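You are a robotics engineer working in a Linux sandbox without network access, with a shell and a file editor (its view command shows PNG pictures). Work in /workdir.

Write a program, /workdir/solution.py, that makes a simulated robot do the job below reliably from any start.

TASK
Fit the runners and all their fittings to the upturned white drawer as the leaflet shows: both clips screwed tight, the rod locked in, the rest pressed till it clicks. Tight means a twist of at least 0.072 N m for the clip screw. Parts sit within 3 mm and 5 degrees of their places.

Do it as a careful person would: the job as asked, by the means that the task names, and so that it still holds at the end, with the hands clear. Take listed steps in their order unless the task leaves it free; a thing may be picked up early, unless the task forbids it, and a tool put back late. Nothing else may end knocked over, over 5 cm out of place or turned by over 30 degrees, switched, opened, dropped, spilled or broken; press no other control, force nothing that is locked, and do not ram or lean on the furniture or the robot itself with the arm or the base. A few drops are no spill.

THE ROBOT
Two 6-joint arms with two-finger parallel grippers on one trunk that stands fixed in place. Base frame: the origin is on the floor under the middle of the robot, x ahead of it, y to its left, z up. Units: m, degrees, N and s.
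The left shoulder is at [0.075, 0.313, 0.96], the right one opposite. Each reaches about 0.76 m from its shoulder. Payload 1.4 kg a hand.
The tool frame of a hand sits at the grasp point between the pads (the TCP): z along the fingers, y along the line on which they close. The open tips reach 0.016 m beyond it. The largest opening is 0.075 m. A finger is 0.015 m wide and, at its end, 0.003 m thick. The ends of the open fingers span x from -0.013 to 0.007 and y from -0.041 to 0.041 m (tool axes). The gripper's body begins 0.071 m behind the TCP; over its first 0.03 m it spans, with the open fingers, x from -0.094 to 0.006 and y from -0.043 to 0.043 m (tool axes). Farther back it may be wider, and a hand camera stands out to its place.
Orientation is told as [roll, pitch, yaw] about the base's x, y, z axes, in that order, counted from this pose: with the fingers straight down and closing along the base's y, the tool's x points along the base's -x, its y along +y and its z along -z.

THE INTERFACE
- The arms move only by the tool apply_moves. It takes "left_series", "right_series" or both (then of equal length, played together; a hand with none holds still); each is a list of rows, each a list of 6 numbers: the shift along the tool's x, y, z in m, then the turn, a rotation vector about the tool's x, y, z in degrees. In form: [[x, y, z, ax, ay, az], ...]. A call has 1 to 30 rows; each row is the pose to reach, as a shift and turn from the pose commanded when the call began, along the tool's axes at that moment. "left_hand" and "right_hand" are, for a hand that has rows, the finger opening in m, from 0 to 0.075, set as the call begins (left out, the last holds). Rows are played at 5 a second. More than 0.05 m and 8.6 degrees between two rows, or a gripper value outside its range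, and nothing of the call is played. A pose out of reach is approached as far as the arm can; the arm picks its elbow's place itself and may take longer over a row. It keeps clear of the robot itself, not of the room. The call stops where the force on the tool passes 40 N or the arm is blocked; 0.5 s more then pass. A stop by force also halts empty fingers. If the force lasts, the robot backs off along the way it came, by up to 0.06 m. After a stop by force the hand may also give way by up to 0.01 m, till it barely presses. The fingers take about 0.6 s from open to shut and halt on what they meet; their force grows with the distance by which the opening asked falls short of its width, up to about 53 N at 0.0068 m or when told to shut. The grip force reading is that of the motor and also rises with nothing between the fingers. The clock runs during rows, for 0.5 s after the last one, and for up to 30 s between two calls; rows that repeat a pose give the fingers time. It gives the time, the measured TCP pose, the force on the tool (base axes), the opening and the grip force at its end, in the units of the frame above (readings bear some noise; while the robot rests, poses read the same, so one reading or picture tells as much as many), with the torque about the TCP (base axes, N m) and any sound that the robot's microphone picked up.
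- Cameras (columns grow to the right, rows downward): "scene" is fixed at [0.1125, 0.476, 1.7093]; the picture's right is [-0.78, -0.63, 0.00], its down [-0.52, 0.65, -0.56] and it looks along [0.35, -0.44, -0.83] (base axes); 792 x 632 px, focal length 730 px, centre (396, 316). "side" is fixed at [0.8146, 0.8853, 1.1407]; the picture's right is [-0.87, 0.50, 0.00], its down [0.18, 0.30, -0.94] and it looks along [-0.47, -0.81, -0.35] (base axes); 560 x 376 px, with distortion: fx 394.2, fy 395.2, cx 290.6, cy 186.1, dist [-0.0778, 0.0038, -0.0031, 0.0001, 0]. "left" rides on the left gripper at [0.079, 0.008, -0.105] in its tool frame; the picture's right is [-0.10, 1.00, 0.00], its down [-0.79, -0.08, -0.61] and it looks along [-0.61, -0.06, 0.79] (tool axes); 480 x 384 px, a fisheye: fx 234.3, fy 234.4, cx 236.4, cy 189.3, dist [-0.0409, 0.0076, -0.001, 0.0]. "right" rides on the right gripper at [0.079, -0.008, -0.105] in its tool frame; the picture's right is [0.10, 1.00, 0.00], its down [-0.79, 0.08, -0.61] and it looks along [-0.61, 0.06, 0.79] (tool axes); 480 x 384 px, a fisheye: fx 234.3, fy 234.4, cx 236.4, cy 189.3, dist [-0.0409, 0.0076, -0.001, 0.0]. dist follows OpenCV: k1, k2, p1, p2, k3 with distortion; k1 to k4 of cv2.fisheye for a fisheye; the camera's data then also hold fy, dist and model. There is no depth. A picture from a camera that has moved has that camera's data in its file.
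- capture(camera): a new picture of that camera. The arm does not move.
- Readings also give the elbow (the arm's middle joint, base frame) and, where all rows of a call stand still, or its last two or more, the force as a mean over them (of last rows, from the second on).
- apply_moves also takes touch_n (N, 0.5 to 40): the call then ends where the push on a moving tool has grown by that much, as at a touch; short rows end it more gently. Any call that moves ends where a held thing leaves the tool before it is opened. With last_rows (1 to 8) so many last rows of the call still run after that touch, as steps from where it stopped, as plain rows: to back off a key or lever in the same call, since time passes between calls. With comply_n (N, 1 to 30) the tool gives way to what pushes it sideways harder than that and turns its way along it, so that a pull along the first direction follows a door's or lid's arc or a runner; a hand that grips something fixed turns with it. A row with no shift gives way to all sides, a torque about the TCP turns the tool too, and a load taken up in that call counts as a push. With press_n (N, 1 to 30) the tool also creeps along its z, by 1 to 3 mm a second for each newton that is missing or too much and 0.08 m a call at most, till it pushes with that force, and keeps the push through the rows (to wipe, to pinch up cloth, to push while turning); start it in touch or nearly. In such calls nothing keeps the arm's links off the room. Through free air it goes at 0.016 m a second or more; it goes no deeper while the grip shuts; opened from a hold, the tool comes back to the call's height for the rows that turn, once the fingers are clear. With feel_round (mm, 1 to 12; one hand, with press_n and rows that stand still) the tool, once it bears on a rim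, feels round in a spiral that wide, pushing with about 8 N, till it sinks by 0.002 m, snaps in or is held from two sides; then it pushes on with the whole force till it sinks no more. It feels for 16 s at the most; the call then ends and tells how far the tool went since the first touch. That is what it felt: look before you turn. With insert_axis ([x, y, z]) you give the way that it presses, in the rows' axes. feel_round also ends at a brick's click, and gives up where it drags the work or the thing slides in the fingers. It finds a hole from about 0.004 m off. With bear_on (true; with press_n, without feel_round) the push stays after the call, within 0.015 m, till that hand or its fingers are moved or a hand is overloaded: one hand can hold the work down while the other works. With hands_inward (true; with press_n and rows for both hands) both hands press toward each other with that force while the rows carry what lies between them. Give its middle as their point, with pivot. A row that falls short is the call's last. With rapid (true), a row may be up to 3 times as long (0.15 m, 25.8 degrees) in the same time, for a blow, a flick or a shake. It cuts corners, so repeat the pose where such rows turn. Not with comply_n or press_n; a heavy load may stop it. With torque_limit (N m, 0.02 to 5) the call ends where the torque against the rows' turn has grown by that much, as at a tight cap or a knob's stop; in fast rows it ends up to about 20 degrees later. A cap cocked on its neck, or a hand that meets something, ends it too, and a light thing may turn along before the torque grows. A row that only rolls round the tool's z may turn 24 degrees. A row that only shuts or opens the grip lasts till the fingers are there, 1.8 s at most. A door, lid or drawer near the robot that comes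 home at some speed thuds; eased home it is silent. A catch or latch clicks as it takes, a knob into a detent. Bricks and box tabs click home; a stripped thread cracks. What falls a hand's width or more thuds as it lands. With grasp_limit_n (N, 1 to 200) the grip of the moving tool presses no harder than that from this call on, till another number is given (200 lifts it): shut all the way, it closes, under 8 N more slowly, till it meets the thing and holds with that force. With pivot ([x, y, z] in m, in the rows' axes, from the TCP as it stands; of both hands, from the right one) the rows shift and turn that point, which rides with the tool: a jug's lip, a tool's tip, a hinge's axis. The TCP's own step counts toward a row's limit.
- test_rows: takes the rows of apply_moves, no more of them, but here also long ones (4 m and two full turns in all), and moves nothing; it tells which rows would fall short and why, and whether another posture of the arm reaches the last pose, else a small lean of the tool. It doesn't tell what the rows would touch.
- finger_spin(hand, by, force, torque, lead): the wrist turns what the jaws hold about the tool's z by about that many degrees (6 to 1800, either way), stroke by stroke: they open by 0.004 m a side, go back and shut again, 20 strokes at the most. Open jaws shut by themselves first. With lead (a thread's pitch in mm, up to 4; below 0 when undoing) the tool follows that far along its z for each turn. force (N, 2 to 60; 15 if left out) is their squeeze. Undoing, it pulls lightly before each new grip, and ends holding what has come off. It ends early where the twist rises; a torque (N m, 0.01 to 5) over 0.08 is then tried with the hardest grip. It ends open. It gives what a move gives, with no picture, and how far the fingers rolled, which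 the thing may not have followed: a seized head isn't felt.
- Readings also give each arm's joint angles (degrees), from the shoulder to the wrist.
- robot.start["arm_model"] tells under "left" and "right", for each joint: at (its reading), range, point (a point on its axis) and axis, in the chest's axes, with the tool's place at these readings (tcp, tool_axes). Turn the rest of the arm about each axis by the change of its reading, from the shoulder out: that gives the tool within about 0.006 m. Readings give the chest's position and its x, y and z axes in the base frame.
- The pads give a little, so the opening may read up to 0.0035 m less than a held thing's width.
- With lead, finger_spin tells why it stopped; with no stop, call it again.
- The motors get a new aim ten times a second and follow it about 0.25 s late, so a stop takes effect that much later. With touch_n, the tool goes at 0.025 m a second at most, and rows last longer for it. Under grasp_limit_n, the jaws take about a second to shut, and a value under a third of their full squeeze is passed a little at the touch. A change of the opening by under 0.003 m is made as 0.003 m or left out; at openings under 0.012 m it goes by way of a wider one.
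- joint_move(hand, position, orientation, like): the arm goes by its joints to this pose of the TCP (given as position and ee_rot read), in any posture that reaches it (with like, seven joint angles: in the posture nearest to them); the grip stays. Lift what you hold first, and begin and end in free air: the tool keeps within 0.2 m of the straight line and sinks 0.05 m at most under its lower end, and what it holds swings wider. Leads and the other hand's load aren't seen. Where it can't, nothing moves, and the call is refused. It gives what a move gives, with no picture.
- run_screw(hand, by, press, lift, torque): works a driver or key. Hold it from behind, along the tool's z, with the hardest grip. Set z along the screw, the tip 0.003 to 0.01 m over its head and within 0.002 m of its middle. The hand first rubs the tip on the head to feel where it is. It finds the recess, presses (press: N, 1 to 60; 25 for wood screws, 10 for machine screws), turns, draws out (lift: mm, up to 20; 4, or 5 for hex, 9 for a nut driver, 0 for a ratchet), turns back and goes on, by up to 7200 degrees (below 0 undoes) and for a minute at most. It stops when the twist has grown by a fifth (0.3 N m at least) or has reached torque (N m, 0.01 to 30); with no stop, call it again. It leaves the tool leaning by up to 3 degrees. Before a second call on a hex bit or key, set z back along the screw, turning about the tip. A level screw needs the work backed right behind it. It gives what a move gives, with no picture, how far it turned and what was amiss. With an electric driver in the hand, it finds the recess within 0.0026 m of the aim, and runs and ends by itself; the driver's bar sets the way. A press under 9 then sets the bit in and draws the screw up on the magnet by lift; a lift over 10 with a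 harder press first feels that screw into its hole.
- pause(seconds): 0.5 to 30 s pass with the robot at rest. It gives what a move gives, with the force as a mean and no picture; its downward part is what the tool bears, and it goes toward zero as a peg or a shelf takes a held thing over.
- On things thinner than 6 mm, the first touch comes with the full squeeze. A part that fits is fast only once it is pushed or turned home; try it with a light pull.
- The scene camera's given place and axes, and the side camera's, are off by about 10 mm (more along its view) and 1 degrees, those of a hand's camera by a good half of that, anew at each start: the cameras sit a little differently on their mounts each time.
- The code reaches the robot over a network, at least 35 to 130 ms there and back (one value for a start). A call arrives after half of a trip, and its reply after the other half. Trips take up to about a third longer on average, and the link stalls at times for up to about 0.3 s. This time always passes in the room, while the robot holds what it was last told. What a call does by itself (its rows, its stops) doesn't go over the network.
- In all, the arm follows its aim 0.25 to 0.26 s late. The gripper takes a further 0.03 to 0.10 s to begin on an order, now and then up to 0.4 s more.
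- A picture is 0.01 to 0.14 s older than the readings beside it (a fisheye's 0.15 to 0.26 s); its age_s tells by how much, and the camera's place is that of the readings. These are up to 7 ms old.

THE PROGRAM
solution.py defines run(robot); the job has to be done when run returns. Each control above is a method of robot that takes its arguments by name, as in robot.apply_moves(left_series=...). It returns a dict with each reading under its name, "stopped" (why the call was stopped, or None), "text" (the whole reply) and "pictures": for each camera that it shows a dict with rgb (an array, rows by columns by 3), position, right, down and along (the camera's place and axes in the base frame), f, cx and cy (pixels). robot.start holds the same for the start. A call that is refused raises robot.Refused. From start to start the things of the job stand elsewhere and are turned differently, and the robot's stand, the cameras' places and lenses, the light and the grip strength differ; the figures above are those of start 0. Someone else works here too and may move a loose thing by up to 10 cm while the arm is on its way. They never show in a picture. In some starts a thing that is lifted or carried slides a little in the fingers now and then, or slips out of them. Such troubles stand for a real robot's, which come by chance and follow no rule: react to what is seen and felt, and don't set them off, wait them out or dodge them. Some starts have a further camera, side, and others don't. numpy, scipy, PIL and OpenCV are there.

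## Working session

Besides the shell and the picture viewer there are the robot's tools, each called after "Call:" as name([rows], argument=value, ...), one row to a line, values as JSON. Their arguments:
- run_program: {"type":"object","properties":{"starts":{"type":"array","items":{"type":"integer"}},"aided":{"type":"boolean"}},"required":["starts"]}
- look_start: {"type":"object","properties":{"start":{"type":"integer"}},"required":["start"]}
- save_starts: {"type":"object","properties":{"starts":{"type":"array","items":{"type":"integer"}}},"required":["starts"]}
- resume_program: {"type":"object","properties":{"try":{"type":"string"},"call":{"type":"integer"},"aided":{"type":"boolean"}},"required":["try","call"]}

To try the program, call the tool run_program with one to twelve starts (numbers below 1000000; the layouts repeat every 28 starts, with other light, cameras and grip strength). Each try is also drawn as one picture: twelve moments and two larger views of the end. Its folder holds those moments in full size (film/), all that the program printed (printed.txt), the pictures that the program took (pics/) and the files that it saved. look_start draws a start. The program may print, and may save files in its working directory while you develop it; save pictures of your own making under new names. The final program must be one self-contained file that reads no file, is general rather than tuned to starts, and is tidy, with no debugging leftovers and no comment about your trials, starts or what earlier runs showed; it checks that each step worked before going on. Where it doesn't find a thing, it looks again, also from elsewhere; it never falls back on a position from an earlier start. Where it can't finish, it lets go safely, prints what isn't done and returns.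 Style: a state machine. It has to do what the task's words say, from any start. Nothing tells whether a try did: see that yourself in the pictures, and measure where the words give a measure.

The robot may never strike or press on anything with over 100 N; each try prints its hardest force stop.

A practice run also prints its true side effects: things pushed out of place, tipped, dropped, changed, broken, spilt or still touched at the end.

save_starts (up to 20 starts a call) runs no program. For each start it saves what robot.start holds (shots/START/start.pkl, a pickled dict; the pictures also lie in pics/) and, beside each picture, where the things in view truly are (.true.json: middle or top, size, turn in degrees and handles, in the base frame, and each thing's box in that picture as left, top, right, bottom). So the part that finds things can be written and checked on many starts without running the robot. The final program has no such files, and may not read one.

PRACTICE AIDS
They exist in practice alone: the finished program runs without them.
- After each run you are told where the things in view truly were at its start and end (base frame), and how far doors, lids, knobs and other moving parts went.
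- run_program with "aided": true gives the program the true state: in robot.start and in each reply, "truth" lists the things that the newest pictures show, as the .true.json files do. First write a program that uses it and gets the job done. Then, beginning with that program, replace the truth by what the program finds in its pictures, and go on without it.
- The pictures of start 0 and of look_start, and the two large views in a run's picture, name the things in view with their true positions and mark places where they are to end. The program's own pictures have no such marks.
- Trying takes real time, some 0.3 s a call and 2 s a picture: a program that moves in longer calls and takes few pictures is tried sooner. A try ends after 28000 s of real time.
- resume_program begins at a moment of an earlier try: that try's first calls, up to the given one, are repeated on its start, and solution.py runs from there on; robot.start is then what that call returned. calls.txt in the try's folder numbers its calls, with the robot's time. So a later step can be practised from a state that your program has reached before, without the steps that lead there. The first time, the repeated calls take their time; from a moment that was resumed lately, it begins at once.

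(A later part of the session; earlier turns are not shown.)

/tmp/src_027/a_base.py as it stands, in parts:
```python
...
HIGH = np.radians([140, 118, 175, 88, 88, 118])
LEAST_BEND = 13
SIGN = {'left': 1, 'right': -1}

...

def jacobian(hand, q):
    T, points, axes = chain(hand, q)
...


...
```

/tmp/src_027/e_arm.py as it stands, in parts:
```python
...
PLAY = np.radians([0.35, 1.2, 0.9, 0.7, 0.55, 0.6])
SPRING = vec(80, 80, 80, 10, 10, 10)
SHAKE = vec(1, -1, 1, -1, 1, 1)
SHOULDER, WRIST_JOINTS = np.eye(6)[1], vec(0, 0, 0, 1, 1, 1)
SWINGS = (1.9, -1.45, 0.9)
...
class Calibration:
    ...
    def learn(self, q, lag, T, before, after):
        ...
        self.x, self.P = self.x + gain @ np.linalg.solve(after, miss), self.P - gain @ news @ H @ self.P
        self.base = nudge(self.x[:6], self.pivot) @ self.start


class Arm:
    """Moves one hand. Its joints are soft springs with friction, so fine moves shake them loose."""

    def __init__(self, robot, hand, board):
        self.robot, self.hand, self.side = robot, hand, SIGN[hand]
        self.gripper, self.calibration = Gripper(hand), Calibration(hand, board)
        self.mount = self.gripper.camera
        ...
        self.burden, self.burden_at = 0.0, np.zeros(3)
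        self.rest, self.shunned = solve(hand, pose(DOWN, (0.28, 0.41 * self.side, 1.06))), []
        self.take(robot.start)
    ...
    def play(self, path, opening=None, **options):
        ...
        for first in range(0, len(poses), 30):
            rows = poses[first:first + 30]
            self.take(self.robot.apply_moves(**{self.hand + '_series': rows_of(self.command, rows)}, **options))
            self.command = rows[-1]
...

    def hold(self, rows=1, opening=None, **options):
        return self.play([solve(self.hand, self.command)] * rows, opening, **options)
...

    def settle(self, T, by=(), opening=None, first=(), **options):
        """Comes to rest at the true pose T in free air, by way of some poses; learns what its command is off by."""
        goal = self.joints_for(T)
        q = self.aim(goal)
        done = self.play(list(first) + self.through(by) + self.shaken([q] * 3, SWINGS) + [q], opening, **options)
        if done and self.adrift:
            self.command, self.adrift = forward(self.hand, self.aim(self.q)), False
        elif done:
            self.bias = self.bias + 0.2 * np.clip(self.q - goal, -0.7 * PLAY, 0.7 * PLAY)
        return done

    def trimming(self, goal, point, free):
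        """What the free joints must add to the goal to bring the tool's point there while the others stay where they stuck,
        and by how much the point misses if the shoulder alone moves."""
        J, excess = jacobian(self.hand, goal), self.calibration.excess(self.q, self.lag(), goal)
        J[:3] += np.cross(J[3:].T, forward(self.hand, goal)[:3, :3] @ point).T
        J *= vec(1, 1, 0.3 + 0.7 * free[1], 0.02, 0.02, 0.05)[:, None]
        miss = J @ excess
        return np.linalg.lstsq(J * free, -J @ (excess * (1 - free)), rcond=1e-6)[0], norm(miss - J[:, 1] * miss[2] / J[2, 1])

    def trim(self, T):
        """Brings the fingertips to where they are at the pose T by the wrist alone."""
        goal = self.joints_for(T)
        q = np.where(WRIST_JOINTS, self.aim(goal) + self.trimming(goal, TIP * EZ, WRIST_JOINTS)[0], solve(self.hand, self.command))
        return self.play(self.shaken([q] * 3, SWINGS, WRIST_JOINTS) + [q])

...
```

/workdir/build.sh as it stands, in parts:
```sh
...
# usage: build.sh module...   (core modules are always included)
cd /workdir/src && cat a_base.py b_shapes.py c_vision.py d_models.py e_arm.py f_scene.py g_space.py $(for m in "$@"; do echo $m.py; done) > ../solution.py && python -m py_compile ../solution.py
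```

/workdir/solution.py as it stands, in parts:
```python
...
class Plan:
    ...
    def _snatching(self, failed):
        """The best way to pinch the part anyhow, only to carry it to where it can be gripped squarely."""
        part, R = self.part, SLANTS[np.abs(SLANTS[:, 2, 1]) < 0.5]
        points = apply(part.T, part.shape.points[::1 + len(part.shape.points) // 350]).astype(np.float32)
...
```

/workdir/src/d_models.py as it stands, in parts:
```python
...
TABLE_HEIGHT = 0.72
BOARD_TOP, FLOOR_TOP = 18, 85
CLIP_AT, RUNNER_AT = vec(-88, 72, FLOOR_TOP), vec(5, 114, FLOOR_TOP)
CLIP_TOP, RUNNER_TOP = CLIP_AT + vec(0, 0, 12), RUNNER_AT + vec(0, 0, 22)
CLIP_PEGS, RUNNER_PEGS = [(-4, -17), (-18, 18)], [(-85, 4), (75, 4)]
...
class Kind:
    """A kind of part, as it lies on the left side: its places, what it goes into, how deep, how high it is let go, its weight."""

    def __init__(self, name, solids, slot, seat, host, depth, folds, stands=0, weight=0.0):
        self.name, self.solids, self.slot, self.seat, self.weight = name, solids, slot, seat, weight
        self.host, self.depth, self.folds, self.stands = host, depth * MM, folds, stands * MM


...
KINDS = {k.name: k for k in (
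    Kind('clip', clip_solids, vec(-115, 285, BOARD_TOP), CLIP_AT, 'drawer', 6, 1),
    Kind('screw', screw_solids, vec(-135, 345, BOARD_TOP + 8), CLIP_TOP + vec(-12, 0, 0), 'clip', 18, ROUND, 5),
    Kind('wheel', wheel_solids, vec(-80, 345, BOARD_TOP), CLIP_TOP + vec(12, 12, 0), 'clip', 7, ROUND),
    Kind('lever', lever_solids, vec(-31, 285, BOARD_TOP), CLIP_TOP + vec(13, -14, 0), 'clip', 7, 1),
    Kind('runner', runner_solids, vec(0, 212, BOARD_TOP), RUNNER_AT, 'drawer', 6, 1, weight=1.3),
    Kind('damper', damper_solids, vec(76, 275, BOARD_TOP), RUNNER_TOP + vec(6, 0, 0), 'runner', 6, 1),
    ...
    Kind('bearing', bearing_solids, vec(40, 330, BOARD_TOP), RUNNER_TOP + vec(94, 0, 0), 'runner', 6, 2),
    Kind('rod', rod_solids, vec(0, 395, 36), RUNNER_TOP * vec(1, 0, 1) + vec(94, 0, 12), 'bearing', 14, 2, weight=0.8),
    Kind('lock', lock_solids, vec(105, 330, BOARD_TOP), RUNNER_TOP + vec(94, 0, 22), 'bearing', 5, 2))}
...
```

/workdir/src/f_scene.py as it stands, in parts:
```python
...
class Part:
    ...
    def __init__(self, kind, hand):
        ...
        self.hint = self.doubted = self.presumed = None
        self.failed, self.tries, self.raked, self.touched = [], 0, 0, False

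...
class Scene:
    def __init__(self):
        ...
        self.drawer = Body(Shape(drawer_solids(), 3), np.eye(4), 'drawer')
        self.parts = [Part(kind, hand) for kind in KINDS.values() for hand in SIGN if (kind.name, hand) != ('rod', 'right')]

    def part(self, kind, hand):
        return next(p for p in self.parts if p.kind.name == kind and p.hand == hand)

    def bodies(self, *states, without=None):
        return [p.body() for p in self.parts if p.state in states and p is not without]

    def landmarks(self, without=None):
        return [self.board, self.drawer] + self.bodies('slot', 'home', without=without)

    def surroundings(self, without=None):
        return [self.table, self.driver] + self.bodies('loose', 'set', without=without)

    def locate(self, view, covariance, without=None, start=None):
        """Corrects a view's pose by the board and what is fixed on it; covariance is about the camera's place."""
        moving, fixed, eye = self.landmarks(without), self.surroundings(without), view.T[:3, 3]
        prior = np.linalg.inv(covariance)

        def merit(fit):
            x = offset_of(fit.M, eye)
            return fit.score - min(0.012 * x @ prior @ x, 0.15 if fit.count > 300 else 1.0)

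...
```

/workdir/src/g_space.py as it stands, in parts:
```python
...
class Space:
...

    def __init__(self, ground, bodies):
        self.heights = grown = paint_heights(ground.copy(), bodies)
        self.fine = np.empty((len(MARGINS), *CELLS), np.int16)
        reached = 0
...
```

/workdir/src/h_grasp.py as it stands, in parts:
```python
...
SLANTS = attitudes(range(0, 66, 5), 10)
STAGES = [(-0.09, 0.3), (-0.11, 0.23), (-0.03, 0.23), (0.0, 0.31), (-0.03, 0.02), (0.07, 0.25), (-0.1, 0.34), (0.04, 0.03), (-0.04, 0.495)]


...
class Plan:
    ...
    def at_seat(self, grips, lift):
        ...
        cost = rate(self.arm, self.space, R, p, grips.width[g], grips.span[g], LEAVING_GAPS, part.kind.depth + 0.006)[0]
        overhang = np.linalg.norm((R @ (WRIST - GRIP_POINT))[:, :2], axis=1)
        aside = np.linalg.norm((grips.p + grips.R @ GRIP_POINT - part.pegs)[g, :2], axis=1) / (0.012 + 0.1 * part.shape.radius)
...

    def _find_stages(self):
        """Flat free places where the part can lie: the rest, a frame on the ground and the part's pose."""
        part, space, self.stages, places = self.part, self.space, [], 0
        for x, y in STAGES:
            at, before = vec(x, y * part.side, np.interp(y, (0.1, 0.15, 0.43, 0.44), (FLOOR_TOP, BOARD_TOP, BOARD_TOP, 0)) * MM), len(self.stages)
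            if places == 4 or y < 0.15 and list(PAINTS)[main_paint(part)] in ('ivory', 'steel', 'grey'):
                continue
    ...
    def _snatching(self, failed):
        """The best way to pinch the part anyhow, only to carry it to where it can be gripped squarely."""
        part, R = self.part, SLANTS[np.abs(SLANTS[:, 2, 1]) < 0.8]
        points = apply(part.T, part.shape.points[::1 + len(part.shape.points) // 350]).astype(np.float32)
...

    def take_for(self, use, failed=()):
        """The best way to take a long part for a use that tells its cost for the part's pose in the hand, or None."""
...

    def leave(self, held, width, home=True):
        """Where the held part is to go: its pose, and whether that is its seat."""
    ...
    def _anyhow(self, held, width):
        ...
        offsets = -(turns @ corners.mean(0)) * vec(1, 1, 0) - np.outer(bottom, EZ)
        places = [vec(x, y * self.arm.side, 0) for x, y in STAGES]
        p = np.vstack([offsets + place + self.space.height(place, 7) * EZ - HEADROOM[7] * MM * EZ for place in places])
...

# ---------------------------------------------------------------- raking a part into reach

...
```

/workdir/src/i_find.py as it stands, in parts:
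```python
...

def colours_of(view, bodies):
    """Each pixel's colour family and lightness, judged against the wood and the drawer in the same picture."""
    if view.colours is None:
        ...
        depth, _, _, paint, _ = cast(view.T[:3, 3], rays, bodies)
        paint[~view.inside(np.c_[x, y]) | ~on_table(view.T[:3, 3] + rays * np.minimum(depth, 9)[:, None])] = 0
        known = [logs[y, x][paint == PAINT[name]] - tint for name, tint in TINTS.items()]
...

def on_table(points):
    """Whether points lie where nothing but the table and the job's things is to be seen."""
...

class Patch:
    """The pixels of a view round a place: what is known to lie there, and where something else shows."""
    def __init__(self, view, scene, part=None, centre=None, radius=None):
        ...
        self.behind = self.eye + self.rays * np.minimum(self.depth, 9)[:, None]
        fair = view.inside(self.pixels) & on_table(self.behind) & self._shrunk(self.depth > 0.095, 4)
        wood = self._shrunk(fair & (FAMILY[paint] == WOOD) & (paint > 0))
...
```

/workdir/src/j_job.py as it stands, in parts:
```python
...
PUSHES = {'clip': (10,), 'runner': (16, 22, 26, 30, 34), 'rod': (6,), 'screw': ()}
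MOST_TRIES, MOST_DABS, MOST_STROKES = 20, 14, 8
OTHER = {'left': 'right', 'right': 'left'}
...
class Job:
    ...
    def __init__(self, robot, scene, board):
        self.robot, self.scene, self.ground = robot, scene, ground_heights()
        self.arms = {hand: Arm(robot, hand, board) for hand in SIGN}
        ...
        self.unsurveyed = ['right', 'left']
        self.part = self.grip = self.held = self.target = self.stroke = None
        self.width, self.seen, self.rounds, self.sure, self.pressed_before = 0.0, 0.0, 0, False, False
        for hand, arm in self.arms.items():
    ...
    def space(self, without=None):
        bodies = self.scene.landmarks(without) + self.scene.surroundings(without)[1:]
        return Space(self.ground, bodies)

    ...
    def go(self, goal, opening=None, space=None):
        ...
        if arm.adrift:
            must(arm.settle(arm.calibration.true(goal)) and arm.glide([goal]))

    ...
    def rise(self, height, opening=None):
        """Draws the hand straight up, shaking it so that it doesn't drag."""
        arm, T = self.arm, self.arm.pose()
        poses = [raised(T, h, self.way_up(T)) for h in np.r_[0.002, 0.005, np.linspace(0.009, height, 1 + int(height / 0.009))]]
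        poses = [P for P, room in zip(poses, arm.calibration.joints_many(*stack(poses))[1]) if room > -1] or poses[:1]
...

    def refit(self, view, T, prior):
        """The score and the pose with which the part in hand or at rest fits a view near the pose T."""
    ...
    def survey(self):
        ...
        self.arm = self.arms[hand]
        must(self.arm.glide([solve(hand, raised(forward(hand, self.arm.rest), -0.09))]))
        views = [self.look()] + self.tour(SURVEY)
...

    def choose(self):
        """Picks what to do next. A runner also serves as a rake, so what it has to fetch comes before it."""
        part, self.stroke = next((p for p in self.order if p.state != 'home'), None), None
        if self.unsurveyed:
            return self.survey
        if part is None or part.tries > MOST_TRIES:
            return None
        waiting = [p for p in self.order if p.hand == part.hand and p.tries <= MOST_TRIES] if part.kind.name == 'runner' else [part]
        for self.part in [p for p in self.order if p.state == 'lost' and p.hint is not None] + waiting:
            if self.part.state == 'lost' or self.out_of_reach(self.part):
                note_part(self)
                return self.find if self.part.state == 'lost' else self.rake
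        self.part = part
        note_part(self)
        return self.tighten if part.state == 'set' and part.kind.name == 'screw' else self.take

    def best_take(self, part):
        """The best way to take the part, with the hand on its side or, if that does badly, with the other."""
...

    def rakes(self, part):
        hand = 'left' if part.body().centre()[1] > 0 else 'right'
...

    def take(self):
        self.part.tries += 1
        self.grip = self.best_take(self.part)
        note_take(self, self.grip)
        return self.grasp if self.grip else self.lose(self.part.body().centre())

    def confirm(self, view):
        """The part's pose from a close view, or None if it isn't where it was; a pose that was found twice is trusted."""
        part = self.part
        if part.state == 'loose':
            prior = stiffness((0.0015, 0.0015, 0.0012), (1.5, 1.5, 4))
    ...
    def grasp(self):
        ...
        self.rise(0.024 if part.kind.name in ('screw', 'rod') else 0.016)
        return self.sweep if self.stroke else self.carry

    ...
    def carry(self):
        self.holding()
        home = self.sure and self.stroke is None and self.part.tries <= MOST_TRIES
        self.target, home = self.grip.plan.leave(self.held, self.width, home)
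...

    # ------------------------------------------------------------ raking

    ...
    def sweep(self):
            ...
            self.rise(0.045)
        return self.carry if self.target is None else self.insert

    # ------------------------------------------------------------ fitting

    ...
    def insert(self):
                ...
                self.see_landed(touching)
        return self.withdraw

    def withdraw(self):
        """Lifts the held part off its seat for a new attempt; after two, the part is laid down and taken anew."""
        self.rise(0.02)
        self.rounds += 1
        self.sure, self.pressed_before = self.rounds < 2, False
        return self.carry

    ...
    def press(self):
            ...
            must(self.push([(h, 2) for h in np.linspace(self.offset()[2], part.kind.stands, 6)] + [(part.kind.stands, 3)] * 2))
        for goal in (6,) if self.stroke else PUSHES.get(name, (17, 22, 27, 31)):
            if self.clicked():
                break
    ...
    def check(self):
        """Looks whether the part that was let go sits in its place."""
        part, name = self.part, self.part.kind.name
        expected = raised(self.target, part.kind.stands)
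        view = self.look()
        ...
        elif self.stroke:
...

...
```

```bash
cd /workdir; python - <<'EOF'
def edit(f,*pairs):
    s=open('src/'+f).read()
    for a,b in pairs:
        if isinstance(a,tuple):
            i=s.index(a[0]);j=s.index(a[1],i) if a[1] else len(s);s=s[:i]+b+s[j:]
        else:
            assert s.count(a)==1,(f,a,s.count(a));s=s.replace(a,b)
    open('src/'+f,'w').write(s)
open('tools/ed.py','w').write('''def edit(f,*pairs):
    s=open('/workdir/src/'+f).read()
    for a,b in pairs:
        if isinstance(a,tuple):
            i=s.index(a[0]);j=s.index(a[1],i) if a[1] else len(s);s=s[:i]+b+s[j:]
        else:
            assert s.count(a)==1,(f,a,s.count(a));s=s.replace(a,b)
    open('/workdir/src/'+f,'w').write(s)
''')
edit('e_arm.py',
("""        self.base = nudge(self.x[:6], self.pivot) @ self.start

""","""        self.base = nudge(self.x[:6], self.pivot) @ self.start

    def follow(self, M, doubt):
        \"\"\"Takes in that the board has slid by M, give or take the doubt.\"\"\"
        self.start = self.base = inv(M) @ self.base
        self.x[:6], self.last = 0, None
        self.P[(0, 1, 5), (0, 1, 5)] += (doubt * vec(1, 1, 2)) ** 2

"""),
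("solve(hand, pose(DOWN, (0.28, 0.41 * self.side, 1.06))), []","solve(hand, pose(turn(EY, -25) @ DOWN, (0.32, 0.44 * self.side, 1.04))), []"),
(("            rows = poses[first:first + 30]\n","    def hold("),'''            rows = [self.command] + poses[first:first + 30]
            self.take(self.robot.apply_moves(**{self.hand + '_series': rows_of(rows[0], rows[1:])}, **options))
            self.command = rows[-1]
            short = re.search(r'out of reach.*?row (\\d+).*?short by ([\\d.]+)', self.reply['text'], re.S)
            if self.reply['stopped']:
                self.command = self.read
            elif short:
                aimed, before = rows[int(short[1])], rows[int(short[1]) - 1]
                self.command = blend(aimed, before, min(float(short[2]) / (gap(aimed, before)[0] + 1e-9), 1))
            if self.reply['stopped'] or short:
                self.adrift = True
                return False
        return True

'''),
(("    def settle(self","    def trimming("),'''    def settle(self, T, by=(), opening=None, first=(), **options):
        """Comes to rest at the true pose T in free air, by way of some poses."""
        q = self.aim(self.joints_for(T))
        return self.play(list(first) + self.through(by) + self.shaken([q] * 3, SWINGS) + [q], opening, **options)

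    def anchor(self, T):
        """Finds what the arm is commanded after a stop, from where it comes to rest when it is sent to T in free air."""
        rests = 0
        for _ in range(8):
            if self.settle(T):
                resting = forward(self.hand, self.aim(self.q))
                rests = 1 + rests * (gap(resting, self.command)[0] < 0.007)
                note('anchor', off(resting, self.command))
                self.command = blend(self.command, resting, 1 / rests)
                self.adrift = rests < 3
                if not self.adrift:
                    break
        return not self.adrift

    def adapt(self, T, gain):
        """Learns from where the arm has come to rest, sent to T, what its command is off by."""
        miss = np.clip(self.q - self.joints_for(T), -0.5 * PLAY, 0.5 * PLAY)
        self.bias = self.bias + gain * (miss + 0.5 * (USUAL_BIAS - self.bias))

'''))
edit('a_base.py',
("def jacobian(hand, q):",'''def loaded(hand, q, points, force):
    """The commands under which the tool, held at these joint angles, pushes with a force at these points of its own."""
    def along(q):
        R, p = forward_many(hand, q)
        return (p + (R @ points[..., None])[..., 0]) @ force

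    return q + np.array([along(q + 1e-4 * e) - along(q - 1e-4 * e) for e in np.eye(6)]).T / 2e-4 / SPRING


def jacobian(hand, q):'''),
("LEAST_BEND = 13\n","SPRING = vec(80, 80, 80, 10, 10, 10)\nLEAST_BEND = 13\n"))
edit('e_arm.py',("SPRING = vec(80, 80, 80, 10, 10, 10)\n",""))
edit('g_space.py',
('''    def __init__(self, ground, bodies):
        self.heights = grown = paint_heights(ground.copy(), bodies)
''','''    def __init__(self, scene, without=None):
        self.table = scene.table.T
        self.heights = grown = paint_heights(scene.ground.copy(), scene.landmarks(without) + scene.surroundings(without)[1:])
'''))
edit('f_scene.py',
("""if (kind.name, hand) != ('rod', 'right')]
""","""if (kind.name, hand) != ('rod', 'right')]
        self.ground = ground_heights(self.table.T)

    def follow(self, M):
        \"\"\"Takes in that the board has slid by M, and with it the frame in which all is told.\"\"\"
        self.table = self.table.moved(inv(M))
        self.ground = ground_heights(self.table.T)
        for part in self.parts:
            if part.hint is not None and part.hint[2] < BOARD_TOP * MM:
                part.hint = apply(inv(M), part.hint)

    def displaced(self, hand):
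        \"\"\"How much farther from the robot this hand's end of the board is than it was at first.\"\"\"
        return apply(inv(self.table.T), HANDLE_Y * SIGN[hand] * EY)[0]

    def in_range(self, points):
        \"\"\"Whether points lie where nothing but the table and the job's things is to be seen.\"\"\"
        x, y, z = apply(inv(self.table.T), points).T
        behind = np.where(y > 0, 0.283, 0.235) + 0.2 * (np.abs(y) > 0.54)
        on_board = (z > 0.01) & (np.abs(points[:, :2]) < (0.176, 0.431)).all(1)
        return on_board | (z > -0.001) & (x > -0.1945) & (x < behind) & (y > -0.6) & (y < 0.58)
"""),
("self.failed, self.tries, self.raked, self.touched","self.failed, self.tries, self.hooked, self.touched"))
edit('d_models.py',("BOARD_TOP, FLOOR_TOP = 18, 85\n","BOARD_TOP, FLOOR_TOP = 18, 85\nHANDLE_Y = 395 * MM\n"))
edit('i_find.py',
("def colours_of(view, bodies):","def colours_of(view, scene, bodies):"),
("~on_table(view.T","~scene.in_range(view.T"),
(("def on_table(points):","class Patch:"),""),
("colours_of(view, bodies)\n","colours_of(view, scene, bodies)\n"),
("& on_table(self.behind)","& scene.in_range(self.behind)"))
edit('h_grasp.py',
("(0.04, 0.03), (-0.04, 0.495)]","(0.04, 0.03),\n          (-0.04, 0.495), (0.04, 0.5), (-0.1, 0.52), (-0.01, 0.545)]"),
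("np.abs(SLANTS[:, 2, 1]) < 0.8","np.abs(SLANTS[:, 2, 1]) < 0.5"),
("""        overhang = np.linalg.norm((R @ (WRIST""","""        at = np.flatnonzero(np.isfinite(cost))
        if len(at):
            pegs = ((part.pegs - grips.p[g[at]])[:, None] @ grips.R[g[at]])[:, 0]
            pushing = loaded(self.arm.hand, self.arm.calibration.joints_many(R[at], p[at])[0], pegs, -part.kind.push * EZ)
            cost[at] += np.clip(5 - room_of(self.arm.hand, pushing), 0, 30)
        overhang = np.linalg.norm((R @ (WRIST"""),
("""        for x, y in STAGES:
            at, before = vec(x, y * part.side, np.interp(y, (0.1, 0.15, 0.43, 0.44), (FLOOR_TOP, BOARD_TOP, BOARD_TOP, 0)) * MM), len(self.stages)
            if places == 4 or y < 0.15 and""","""        for at in self._places(part.side):
            before = len(self.stages)
            if places == 4 or abs(at[1]) < 0.15 and"""),
("    def _find_stages(self):",'''    def _places(self, side):
        """The middles of the stages on one side: on the drawer, on the board and on the table."""
        return [apply(self.space.table, vec(x, y * side, 0)) if y > 0.43 else vec(x, y * side, (BOARD_TOP if y > 0.15 else FLOOR_TOP) * MM)
                for x, y in STAGES]

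    def _find_stages(self):'''),
("places = [vec(x, y * self.arm.side, 0) for x, y in STAGES]","places = [place * vec(1, 1, 0) for place in self._places(self.arm.side)]"),
(("    def take_for(self","    def leave(self"),""),
(("# ---------------------------------------------------------------- raking",None),'''# ---------------------------------------------------------------- bringing a part into reach

HOOK_ATTITUDES = attitudes(range(30, 66, 5), 8)
HANDLES = {'left': ((-60, 60), 22, 20), 'right': ((-80, -50, -20, 10, 35, 60, 85), 18.5, 46)}
DRAG_LIFT = 11


def slide(hand, distance):
    """The board's motion when this hand's end goes so far away from the robot and the other end stays."""
    return nudge(np.r_[0, 0, 0, 0, 0, -SIGN[hand] * distance / (HANDLE_Y + 0.43)], -0.43 * SIGN[hand] * EY)


def handle(arm, space, distance):
    """The tool's pose on the rod's cradle or on the driver's rails for dragging the board so far, and the width gripped.
    The hand leans the way that it pulls, as its wrist is weak across."""
    places, depth, width = HANDLES[arm.hand]
    way, best = np.sign(distance), (np.inf, None)
    for lean in range(5, 46, 5):
        R = np.repeat([turn(EY, way * lean) @ DOWN], len(places), 0)
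        lowest = skin_at(R[:1], np.zeros((1, 3)), 0.0, SKIN[:TIP_SKIN])[..., 2].min()
        p = np.array([[x * MM - R[0, 0] @ GRIP_POINT, HANDLE_Y * arm.side, depth * MM - lowest] for x in places])
        q, room = arm.calibration.joints_many(R, p)
        for shift in (0, distance):
            moved = arm.calibration.joints_many(R, p + shift * EX)[0]
            pulling = loaded(arm.hand, moved, GRIP_POINT, DRAG_LIFT * EZ + 12 * way * EX)
            room = np.minimum(room, np.minimum(room_of(arm.hand, moved), room_of(arm.hand, pulling)))
        level = space.clearance(arm.hand, R, p + MM * EZ, q, (width + 12) * MM)
        cost = abs(lean - 32 + 8 * way) / 8 + TIGHTNESS[level] + np.clip(6 - room, 0, None)
        if cost.min() < best[0]:
            best = cost.min(), pose(R[0], p[cost.argmin()])
    return best[1], width * MM


def hook(arm, part, space, crowded, length):
    """Tool poses that draw the part toward the shoulder, with the shut fingertips behind it; crowded is the space with the part."""
    middle = apply(part.T, part.balance) * vec(1, 1, 0)
    way = unit((apply(arm.calibration.base, shoulder(arm.hand)) - middle) * vec(1, 1, 0))
    across, top = np.cross(EZ, way), crowded.height(middle + np.outer(np.arange(-0.01, 0.01, MM), way)).max()
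    R = HOOK_ATTITUDES[HOOK_ATTITUDES[:, :, 2] @ way < -0.4]
    skin = skin_at(R, 0 * R[:, 0], 0.0, SKIN[SKIN[:, 4] < 2])
    tips = skin[np.arange(len(R)), skin[..., 2].argmin(1)]
    best, steps = (np.inf, []), np.arange(0, length + 0.01, 0.005)
    for height in np.arange(0.002, max(top - 0.0045, 0.0021), 0.003):
        below = skin[..., 2] - tips[:, 2:] < max(top - height, 0.004)
        low, high = np.where(below, skin @ across, 1).min(1), np.where(below, skin @ across, -1).max(1)
        starts = middle + np.outer(height - tips[:, 2], EZ) - np.outer(tips @ way, way) - np.outer((low + high) / 2, across)
        at = np.arange(len(R))
        for behind in np.arange(0.004, part.shape.radius + 0.05, 0.002):
            p = starts[at] - behind * way
            q, room = arm.calibration.joints_many(R[at], p) if len(at) else (None, at)
            if not (room > 2).any():
                break
            at, p, q, room = (a[room > 2] for a in (at, p, q, room))
            free = crowded.clearance(arm.hand, R[at], p, q, 0.0, 3) > 2
            cost = 3 * (1 + R[at, 2, 2]) + 4 * (height / top) ** 2 + 6 / room - (high - low)[at] / 0.02
            for i in np.flatnonzero(free)[np.argsort(cost[free])][:5]:
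                Rs, ps = np.repeat(R[None, at[i]], len(steps), 0), p[i] + np.outer(steps, way)
                qs, rooms = arm.calibration.joints_many(Rs, ps)
                count = np.cumprod((rooms > 2) & (space.clearance(arm.hand, Rs, ps, qs, 0.0, 2) > 1)).sum()
                total = cost[i] + 4 * (1 - count / len(steps))
                if count > 3 and total < best[0]:
                    best = total, [pose(Rs[0], place) for place in ps[:count]]
            at = at[~free]
    return best[1]
'''))
edit('d_models.py',
("""how deep, how high it is let go, its weight.\"\"\"

    def __init__(self, name, solids, slot, seat, host, depth, folds, stands=0, weight=0.0):
        self.name, self.solids, self.slot, self.seat, self.weight = name, solids, slot, seat, weight
""","""how deep, how high it is let go,
    its weight and the push that it takes.\"\"\"

    def __init__(self, name, solids, slot, seat, host, depth, folds, stands=0, weight=0.0, push=24):
        self.name, self.solids, self.slot, self.seat, self.weight, self.push = name, solids, slot, seat, weight, push
"""),
("CLIP_AT, 'drawer', 6, 1),","CLIP_AT, 'drawer', 6, 1, push=10),"),("'clip', 18, ROUND, 5),","'clip', 18, ROUND, 5, push=3),"),
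("'drawer', 6, 1, weight=1.3)","'drawer', 6, 1, weight=1.3, push=28)"),("14, 2, weight=0.8)","14, 2, weight=0.8, push=6)"))
edit('j_job.py',
("MOST_TRIES, MOST_DABS, MOST_STROKES = 20, 14, 8","MOST_TRIES, MOST_DABS, MOST_HOOKS, MOST_DRAGS = 20, 14, 8, 10"),
("self.robot, self.scene, self.ground = robot, scene, ground_heights()","self.robot, self.scene = robot, scene"),
("""self.part = self.grip = self.held = self.target = self.stroke = None
""","""self.part = self.grip = self.held = self.target = self.shift = self.after = None
        self.drags, self.dragged, self.parking = 0, 0.0, False
"""),
("""        bodies = self.scene.landmarks(without) + self.scene.surroundings(without)[1:]
        return Space(self.ground, bodies)""","        return Space(self.scene, without)"),
("must(arm.settle(arm.calibration.true(goal)) and arm.glide([goal]))","must(arm.anchor(arm.calibration.true(goal)))"),
(("        arm, T = self.arm, self.arm.pose()\n        poses = [raised","    def refit("),'''        arm, T, height = self.arm, self.arm.pose(), max(height, 0.028 * self.arm.adrift)
        poses = [raised(T, h, self.way_up(T)) for h in np.r_[0.002, 0.005, np.linspace(0.009, height, 1 + int(height / 0.009))]]
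        poses = [P for P, room in zip(poses, arm.calibration.joints_many(*stack(poses))[1]) if room > -1] or poses[:1]
        arm.play(arm.through(poses) + [arm.aim(arm.joints_for(poses[-1]))], opening)
        if arm.adrift:
            must(arm.anchor(poses[-1]))

    def reach(self, T, by=(), close=0.0012, **options):
        """Settles at T again and again until the fingertips are that close to it; gives the distance that is left."""
        arm = self.arm
        must(arm.settle(T, by, **options))
        first = arm.miss(T)
        arm.adapt(T, 0.15 * (norm(first) < 0.005))
        bias = arm.bias
        try:
            for turn_number in range(7):
                miss, slack = arm.miss(T), close * (1 + 0.1 * turn_number)
                if max(abs(miss[2]), norm(miss[:2])) < slack or turn_number > 2 and miss[2] > 0.006:
                    break
                arm.adapt(T, 0.25)
                must(arm.settle(T) if abs(miss[2]) > slack else arm.trim(T))
        finally:
            arm.bias = bias
        note('reach', turn_number, first * 1e3, arm.miss(T) * 1e3, np.degrees(arm.bias) * 10)
        return norm(arm.miss(T))

'''),
("solve(hand, raised(forward(hand, self.arm.rest), -0.09))","solve(hand, pose(DOWN, (0.28, 0.41 * SIGN[hand], 0.97)))"),
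(("    def choose(self):","    def best_take("),'''    def choose(self):
        """Picks what to do next. A part that has just been lost is looked for first."""
        part, self.parking = next((p for p in self.order if p.state != 'home'), None), False
        if self.unsurveyed:
            return self.survey
        if part is None or part.tries > MOST_TRIES:
            return self.restore
        self.part = next((p for p in self.order if p.state == 'lost' and p.hint is not None), part)
        note_part(self)
        if self.part.state == 'lost':
            return self.find
        return self.tighten if part.state == 'set' and part.kind.name == 'screw' else self.take

'''),
(("    def rakes(self","    def confirm("),'''    def take(self):
        part = self.part
        self.grip = self.best_take(part)
        note_take(self, self.grip)
        awkward = part.state == 'loose' and (self.grip is None or self.grip.strain + len(part.failed) > 4.2)
        remedy = self.remedy() if awkward else None
        part.tries += remedy is None
        return remedy or (self.grasp if self.grip else self.lose(part.body().centre()))

'''),
("return self.sweep if self.stroke else self.carry","return self.carry"),
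("home = self.sure and self.stroke is None and self.part.tries <= MOST_TRIES","home = self.sure and not self.parking and self.part.tries <= MOST_TRIES"),
(("    # ------------------------------------------------------------ raking","    # ------------------------------------------------------------ fitting"),'''    # ------------------------------------------------------------ bringing a part into reach

    def remedy(self):
        """The state that makes a part before or behind the board easier to take, or None."""
        corners = apply(self.part.T, self.part.hull)
        x, y, _ = self.part.body().centre()
        hand, space_behind = 'left' if y > 0 else 'right', corners[:, 0].min() - 0.175
        displaced, beside = self.scene.displaced(hand), np.abs(corners[:, 1]).min() > 0.435
        if corners[:, 2].min() > 0.012 or abs(x) < 0.172:
            return None
        if not beside and self.drags < MOST_DRAGS:
            if x < 0 and displaced < 0.038 or 0 < x and space_behind < 0.045 and displaced > -0.11:
                self.shift = hand, min(0.03, 0.048 - displaced) if x < 0 else max(-0.055, -0.13 - displaced)
                return self.clear
        return self.draw if x > 0 and (beside or space_behind > 0.022) and self.part.hooked < MOST_HOOKS else None

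    def clear(self):
        """Before the board is drawn nearer, finds every part and lays aside those that it could push off the table."""
        hand, distance = self.shift
        for self.part in [p for p in self.order if distance < 0 and p.state in ('lost', 'loose') and p.tries <= MOST_TRIES]:
            if self.part.state == 'lost':
                note_part(self)
                return self.find
            corners = apply(self.part.T, self.part.hull)
            pushed = apply(inv(self.scene.table.T) @ slide(hand, distance), self.part.body().centre())
            if corners[:, 2].min() < 0.012 and np.abs(corners[:, 1]).min() < 0.45 and pushed[0] < -0.15:
                note_part(self)
                self.parking = True
                return self.take
        return self.drag

    def drag(self):
        """Slides one end of the board along the table; the hand bears some of its weight meanwhile."""
        hand, distance = self.shift
        self.use(hand)
        arm, way = self.arm, np.sign(distance) * self.scene.table.T[:3, 0]
        self.part, self.grip, self.drags = None, None, self.drags + 1
        tool, width = handle(arm, self.space(), distance)
        must(tool is not None)
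        note('drag', hand, distance, att(tool), tool[:3, 3] * 1e3)
        heights = self.hover(tool, width + 0.012, 0.02)
        self.look()
        self.reach(tool, [raised(tool, h) for h in heights], 0.0018)
        must(arm.hold(4, 0.0, grasp_limit_n=200) and abs(arm.width - width) < 0.005)
        start, pull, self.dragged, self.after = arm.pose(), 5.0, 0.0, self.relocate

        def pulling(force):
            T = slide(hand, self.dragged) @ start
            return arm.pushing(T, force, apply(T, GRIP_POINT))

        for _ in range(45):
            must(arm.play([pulling(DRAG_LIFT * EZ + pull * way)] * 2))
            gain = (apply(arm.pose(), GRIP_POINT) - apply(start, GRIP_POINT))[0] - self.dragged
            self.dragged, pull = self.dragged + gain, pull + (gain @ way[:1] if False else gain * way[0] < 0.003)
            note('pull', pull, self.dragged * 1e3, arm.force, arm.width)
            if self.dragged / distance > 1 - 0.002 / abs(distance) or pull > 20 or arm.width < width - 0.006:
                break
        must(arm.play([pulling(share * (DRAG_LIFT * EZ + 0.6 * pull * way)) for share in (0.8, 0.5, 0.2, 0, 0)]))
        must(arm.hold(3, width + 0.012))
        self.rise(0.035)
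        return self.relocate

    def relocate(self):
        """Finds where the board has got to. What lay loose on it or by it may have moved, and is looked for anew."""
        arm, M, self.after = self.arm, slide(self.arm.hand, self.dragged), None
        for part in self.scene.parts:
            if part.state == 'loose':
                part.state, part.hint, part.failed = 'lost', part.body().centre(), []
        self.scene.follow(M)
        for each in self.arms.values():
            each.calibration.follow(M, 0.01)
        guessed = arm.calibration.base
        self.tour(((0.0, 0.33), (0.0, 0.17), (0.08, 0.25)))
        M = guessed @ inv(arm.calibration.base)
        M = pose(turn(EZ, math.degrees(math.atan2(M[1, 0], M[0, 0]))), M[:3, 3] * vec(1, 1, 0))
        self.scene.follow(M)
        self.arms[OTHER[arm.hand]].calibration.follow(M, 0.0)
        for hint in [p.hint for p in self.scene.parts if p.hint is not None]:
            hint[0] = max(hint[0], 0.187) if hint[0] > 0.12 and abs(hint[1]) < 0.43 and hint[2] < BOARD_TOP * MM else hint[0]
        note_board(self, M)
        return self.choose

    def draw(self):
        """Draws a part nearer along the table, with the shut fingertips."""
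        part, middle = self.part, self.part.body().centre()
        self.use('left' if middle[1] > 0 else 'right')
        corners, part.hooked = apply(part.T, part.hull), part.hooked + 1
        length = 0.06 if np.abs(corners[:, 1]).min() > 0.435 else np.clip(corners[:, 0].min() - 0.193, 0.02, 0.06)
        poses = hook(self.arm, part, self.space(part), self.space(), length)
        note('hook', length, len(poses), poses and att(poses[0]), poses and (apply(poses[0], TIP * EZ) - middle) * 1e3)
        if not poses:
            part.hooked += 2
            return self.lose(middle)
        arm, start = self.arm, poses[0]
        heights = self.hover(start, 0.0, 0.02)
        self.look()
        self.reach(raised(start, heights[0], approach(start)), close=0.002)
        self.lose(middle + 0.7 * (poses[-1] - start)[:3, 3])
        part.failed = []
        must(arm.play(arm.through([raised(start, h, approach(start)) for h in heights] + poses[:1] + poses + poses[-2:-4:-1])))
        note('hooked', arm.miss(poses[-3]) * 1e3, told(self, part, part.hint))
        self.rise(0.035)
        return self.choose

    def restore(self):
        """Slides the board back to where it stood."""
        hand = max(SIGN, key=lambda hand: abs(self.scene.displaced(hand)))
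        self.shift = hand, float(np.clip(-self.scene.displaced(hand), -0.07, 0.07))
        return self.clear if abs(self.shift[1]) > 0.018 and self.drags < MOST_DRAGS + 8 else None

'''),
("(gain @ way[:1] if False else gain * way[0] < 0.003)","(gain * way[0] < 0.003)"),
("for goal in (6,) if self.stroke else PUSHES.get(name, (17, 22, 27, 31)):","for goal in PUSHES.get(name, (17, 22, 27, 31)):"),
("""                return self.withdraw
        self.release()
        return self.check
""","""                return self.withdraw
        return self.let_go

    def let_go(self):
        self.after = self.check
        self.release()
        return self.check
"""),
("""        part, name = self.part, self.part.kind.name
        expected = raised""","""        part, name, self.after = self.part, self.part.kind.name, None
        expected = raised"""),
("if self.clicked() and not self.stroke:","if self.clicked():"),
("part.presumed = None if self.stroke else expected","part.presumed = expected"),
("""        elif self.stroke:
            part.T, part.state = part.slot, 'slot'
""",""),
("""        if self.held is not None and arm.width > 0.003:
            self.rise(0.025)""","""        if self.held is not None and arm.width > 0.003:
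            if self.clicked():
                return self.let_go
            self.rise(0.025)"""),
("""        self.rise(0.03, min(arm.width + 0.008, WIDEST))
        return self.choose
""","""        if arm.width > 0.003:
            arm.hold(2, min(arm.width + 0.008, WIDEST))
        self.rise(0.03)
        return self.after or self.choose
"""))
EOF
grep -n "def moved" -A3 src/b_shapes.py; python - <<'EOF'
import pickle,glob,json
print(open('/workdir/runs/027_start25/calls.txt').read().split('\n')[497][:300])
EOF
grep -n "Space(\|ground" tools/fake.py tools/t_all.py tools/sv.py | head; cat tools/fake.py | cut -c1-220
```

```text
102:    def moved(self, M):
103-        return Body(self.shape, M @ self.T, self.name)
104-
105-    def centre(self):
498 1192.7 s apply_moves
tools/fake.py:9:        s.board=pose(None,c);s.scene=sc=Scene();s.ground=ground_heights();s.t=0;s.spin={h:0 for h in SIGN}
tools/fake.py:14:            p=sc.part(k,'left' if q[1]>0 else 'right');p.state='lost';sp=Space(s.ground,sc.landmarks()+sc.surroundings()[1:])
tools/fake.py:69:                    z=Space(s.ground,s.scene.landmarks()).height(c);p.T,p.state=pose(R,(c-R@p.balance)*vec(1,1,0)+EZ*(z-(R[2]@p.hull.T).min())),'loose'
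tools/fake.py:87:                p,H=s.held[h];p.state='held';sp=Space(s.ground,s.scene.landmarks()+s.scene.surroundings()[1:])
"""Dry run of solution.py on a crude kinematic stand-in.  usage: fake.py start"""
import sys,os,pickle,json,time
START=int(sys.argv[1]);d=f'/workdir/fake/f_start{START}';os.makedirs(d,exist_ok=True);os.chdir(d)
exec(compile(open('/workdir/solution.py').read(),'solution.py','exec'))
class Fake:
    class Refused(Exception): pass
    def __init__(s):
        rng=s.rng=np.random.default_rng(START);c,L=pickle.load(open('/workdir/v/loose.pkl','rb'))[START%28]
        s.board=pose(None,c);s.scene=sc=Scene();s.ground=ground_heights();s.t=0;s.spin={h:0 for h in SIGN}
        L=list(L)
        for k in('bearing','lock'):
            if rng.random()<0.45: L.append((k,vec(190,-rng.uniform(80,400),0) if rng.random()<0.5 else vec(rng.uniform(-150,150),-445,0),dict(tilt=90 if k=='bearing' else 0)))
        for k,q,t in L:
            p=sc.part(k,'left' if q[1]>0 else 'right');p.state='lost';sp=Space(s.ground,sc.landmarks()+sc.surroundings()[1:])
            rests=[r for r in p.rests if r[1]>8];down=min(rests,key=lambda r:abs(between(r[0],-EZ)-t['tilt'])+rng.uniform(0,3))[0]
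            R=turn(EZ,rng.uniform(0,360) if k!='runner' else 90)@facing(down);T=pose(R,q*MM*vec(1,1,0)-R@p.shape.centre*vec(1,1,0)-EZ*(R[2]@p.hull.T).min())
            out=EX*np.sign(q[0]) if abs(q[1])<432 else EY*np.sign(q[1])
            for i in range(40):
                P=apply(T,p.shape.points)
                if (P[:,2]-sp.height(P,0)).min()>-0.001: break
                T=shifted(T,out*MM)
            p.T,p.state=T,'loose'
        s.cal={h:Calibration(h,s.board) for h in SIGN};s.G={h:Gripper(h) for h in SIGN}
        for c in s.cal.values(): c.x[6:12]=rng.normal(size=6)*np.radians([.3,.5,.5,2,1,1])
        s.cmd={h:pose(DOWN,(0.25,0.46*SIGN[h],0.993)) for h in SIGN};s.q={h:solve(h,s.cmd[h]) for h in SIGN};s.w={h:0.075 for h in SIGN};s.held={h:None for h in SIGN};s.f=0
        s.start=s.reply();s.start['pictures']={h:s.picture(h) for h in SIGN};s.start['pictures']['scene']=s.picture('scene');s.start['truth']=s.truth()
    def truth(s):
        return [dict(name=(p.hand+' ')*(p.kind.name=='runner')+NAMES[p.kind.name],centre=p.body().centre()*vec(1,1,1)+s.board[:3,3]+0*EZ,yaw=0,tilt=round(between(p.T[:3,2],EZ))) for p in s.scene.parts]
    def tool(s,h): return s.cal[h].true(s.q[h])
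    def reply(s,**more):
        r=dict(stopped=None,t=s.t,text='',**more)
        for h in SIGN:
            T=forward(h,s.q[h]);r[h+'_position']=T[:3,3];r[h+'_ee_rot']=Rotation.from_matrix(T[:3,:3]@DOWN.T).as_euler('xyz',degrees=True)
            r[h+'_ft_force']=[0,0,s.f];r[h+'_moment']=[0,0,0.06+0.13*(s.spin[h]>2200)];r[h+'_grip_width']=s.w[h];r[h+'_grasp_force']=0
        return r
    def picture(s,h):
        if h=='scene':
            P=dict(f=730,cx=396,cy=316,rgb=np.zeros((632,792,3)));ax=np.array([[-.78,-.63,0],[-.52,.65,-.56],[.35,-.44,-.83]]).T;told_T=pose(Rotation.from_matrix(ax).as_matrix(),(.1125,.476,1.7093));T=inv(s.board)@told_T
        else:
            P=dict(f=234.3,fy=234.4,cx=236.4,cy=189.3,dist=[-.0409,.0076,-.001,0],model='fisheye',rgb=np.zeros((384,480,3)));told_T=forward(h,s.q[h])@s.G[h].camera;T=s.tool(h)@s.G[h].camera
        P.update(position=told_T[:3,3],right=told_T[:3,0],down=told_T[:3,1],along=told_T[:3,2]);v=View(P);v.T=T
        y,x=np.mgrid[:v.height,:v.width].reshape(2,-1);sc=s.scene
        B=[sc.table,sc.board,sc.drawer,sc.driver]+[p.body() for p in sc.parts]+([] if h=='scene' else s.G[h].bodies(s.w[h],s.tool(h)))
        _,_,_,paint,n=cast(T[:3,3],v.rays(np.c_[x,y]),B);im=(shade(paint,n)*(1+0.08*n[:,:1]+0.04*n[:,1:2])).reshape(v.height,v.width,3).astype(np.float32)
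        P['rgb']=np.clip(cv2.GaussianBlur(im,(0,0),0.8)+s.rng.normal(size=im.shape)*1.5,0,255).astype(np.uint8);return P
    def capture(s,camera):
        s.t+=2;return dict(pictures={camera:s.picture(camera)},truth=s.truth())
    def sunk(s,h,q,sp):
        p,H=s.held[h];T=s.cal[h].true(q)@H
        for home in(p.seat,p.slot):
            N=p.nearest(home,T)
            if norm(apply(T,p.pegs)[:2]-apply(N,p.pegs)[:2])<0.003 and gap(N,T)[1]<9: return N[2,3]+(p.kind.stands if home is p.seat and s.spin[h]==0 else 0)-T[2,3],T,home is p.seat
        P=apply(T,p.hull);return (sp.height(P)-P[:,2]).max(),T,False
    def apply_moves(s,**k):
        heard=stop=None
        for h in SIGN:
            rows=k.get(h+'_series')
            if not rows: continue
            assert len(rows)<=30;lim=3 if k.get('rapid') else 1;prev=np.eye(4)
            for r in rows:
                S=pose(exp3(np.radians(r[3:])),r[:3]);a,b=gap(prev,S);prev=S
                if a>0.05*lim or b>8.6*lim: raise s.Refused('row')
            o=k.get(h+'_hand');T=s.tool(h)
            if o is not None and s.held[h] and o>s.w[h]:
                p,H=s.held[h];s.held[h]=None;N=p.nearest(p.seat,p.T)
                if p.apart(p.T,N)<0.007: p.T,p.state=raised(N,p.kind.stands*(s.spin[h]<2200)),'home'
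                else:
                    down=min((d for d0,m in p.rests if m>8 for d in p.twins@d0),key=lambda d:between(p.T[:3,:3]@d,-EZ));R=facing(p.T[:3,:3]@down)@p.T[:3,:3];c=apply(p.T,p.balance);p.state='lost'
                    z=Space(s.ground,s.scene.landmarks()).height(c);p.T,p.state=pose(R,(c-R@p.balance)*vec(1,1,0)+EZ*(z-(R[2]@p.hull.T).min())),'loose'
            if o is not None and not s.held[h]:
                if o<0.002:
                    for p in s.scene.parts:
                        H=inv(T)@p.T;P=apply(H,np.vstack([p.shape.points,p.shape.V]));near=(P[:,2]<TIP)&(P[:,0]<0.0065)&(P[:,0]>-0.004+P[:,2]-TIP)&(np.abs(P[:,1])<s.w[h]/2+0.002)
                        c=apply(H,p.balance)
                        if p.state!='home' and (near.sum()>1 or norm(c-GRIP_POINT)<0.02 or p.kind.name in('runner','clip') and norm(c-GRIP_POINT)<0.04):
                            if p.grips is None: p.grips=Grips.of(p)
                            g=p.grips;best=max(((np.sum(g.R*(tw.T@inv(H)[:3,:3]),(1,2))-200*np.linalg.norm(g.p-tw.T@inv(H)[:3,3],axis=1),tw) for tw in p.twins),key=lambda x:x[0].max());i=best[0].argmax()
                            H=Job.squared(H@pose(best[1]),inv(pose(g.R[i],g.p[i])));s.held[h]=(p,H);p.state='held';o=g.width[i]-0.001;break
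                s.w[h]=o
            before=s.tool(h);c0=s.cmd[h];qc=getattr(s,'free',{}).get(h,s.q[h]).copy()
            for r in rows:
                c=solve(h,c0@pose(exp3(np.radians(r[3:])),r[:3]))+USUAL_BIAS;pl=play_at(c)
                qc=np.where(np.abs(c-qc)>pl,c-np.sign(c-qc)*pl*s.rng.uniform(0.85,1,6),qc)
            s.free={**getattr(s,'free',{}),h:qc};s.cmd[h]=s.cmd[h]@prev;s.q[h]=qc;s.t+=0.2*len(rows)+0.6;s.f=0
            if qc[2]<FORE_BEND+0.2: print('OUT OF REACH at',s.t)
            if s.held[h]:
                p,H=s.held[h];p.state='held';sp=Space(s.ground,s.scene.landmarks()+s.scene.surroundings()[1:])
                T=s.tool(h)@H;N=p.nearest(p.seat,T);seat=False;home=None
                for hm in sorted((p.seat,p.slot),key=lambda m:norm((m-p.T)[:3,3]))[:1]:
                    N=p.nearest(hm,T);d=apply(T,p.pegs)-apply(N,p.pegs)
                    if norm(d[:2])<(0.1 if getattr(p,'inside',0) else 0.0035) and gap(N,T)[1]<25 and d[2]<p.kind.depth: home=hm;break
                p.inside=home is not None
                if p.inside:
                    seat=home is p.seat;goal=apply(N,p.pegs)+EZ*p.kind.stands*(seat and s.spin[h]==0);F=np.zeros(3);k3=3 if apply(T,p.pegs)[2]<goal[2] else 2
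                    for i in range(4):
                        T=s.tool(h)@H;J=jacobian(h,s.q[h]);J=(J[:3]+np.cross(J[3:].T,apply(T,p.pegs)-s.tool(h)[:3,3]).T)[:k3]
                        F[:k3]+=np.linalg.solve(J/SPRING@J.T,(goal-apply(T,p.pegs))[:k3]);s.q[h]=qc+J.T@F[:k3]/SPRING
                    s.f=F[2]
                else:
                    for i in range(4):
                        P=apply(s.tool(h)@H,p.hull);pen=(sp.height(P)-P[:,2]).max()
                        if pen>0: s.q[h]=solve(h,shifted(forward(h,s.q[h]),pen*EZ))
                p.T=s.tool(h)@H
                if seat and s.f>12 and p.kind.name not in('clip','screw') and not getattr(p,'snapped',0): heard='snap';p.snapped=1
                if p.kind.name=='screw' and k.get('torque_limit'):
                    s.spin[h]+=1200
                    if s.spin[h]>2200: stop='torque'
                elif p.kind.name=='screw' and s.spin[h]>2200: s.q[h]=s.q[h]-np.eye(6)[5]*0.017
        r=s.reply(heard=heard,truth=s.truth());r['stopped']=stop
        return r
_tw=Job.twist
Job.twist=lambda j,T,sq:(_tw(j,T,sq),1)[1]
F=Fake();_tb=true_board;true_board=lambda r:F.board
def DEV(job):
    for sc in(job.scene,F.scene):
        for p in sc.parts:
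            if p.kind.name in('clip','screw') and p.state=='slot': p.T,p.state=p.seat,'home'
_sv=Job.survey
def sv(j):
    r=_sv(j);DEV(j);return r
Job.survey=sv
Job.in_slot=(lambda f:lambda j,p,v:vec(1,1) if p.kind.name in('clip','screw') else f(j,p,v))(Job.in_slot)
run(F);print(START,[(p.name,p.state) for p in F.scene.parts if p.state not in('home',)])
```

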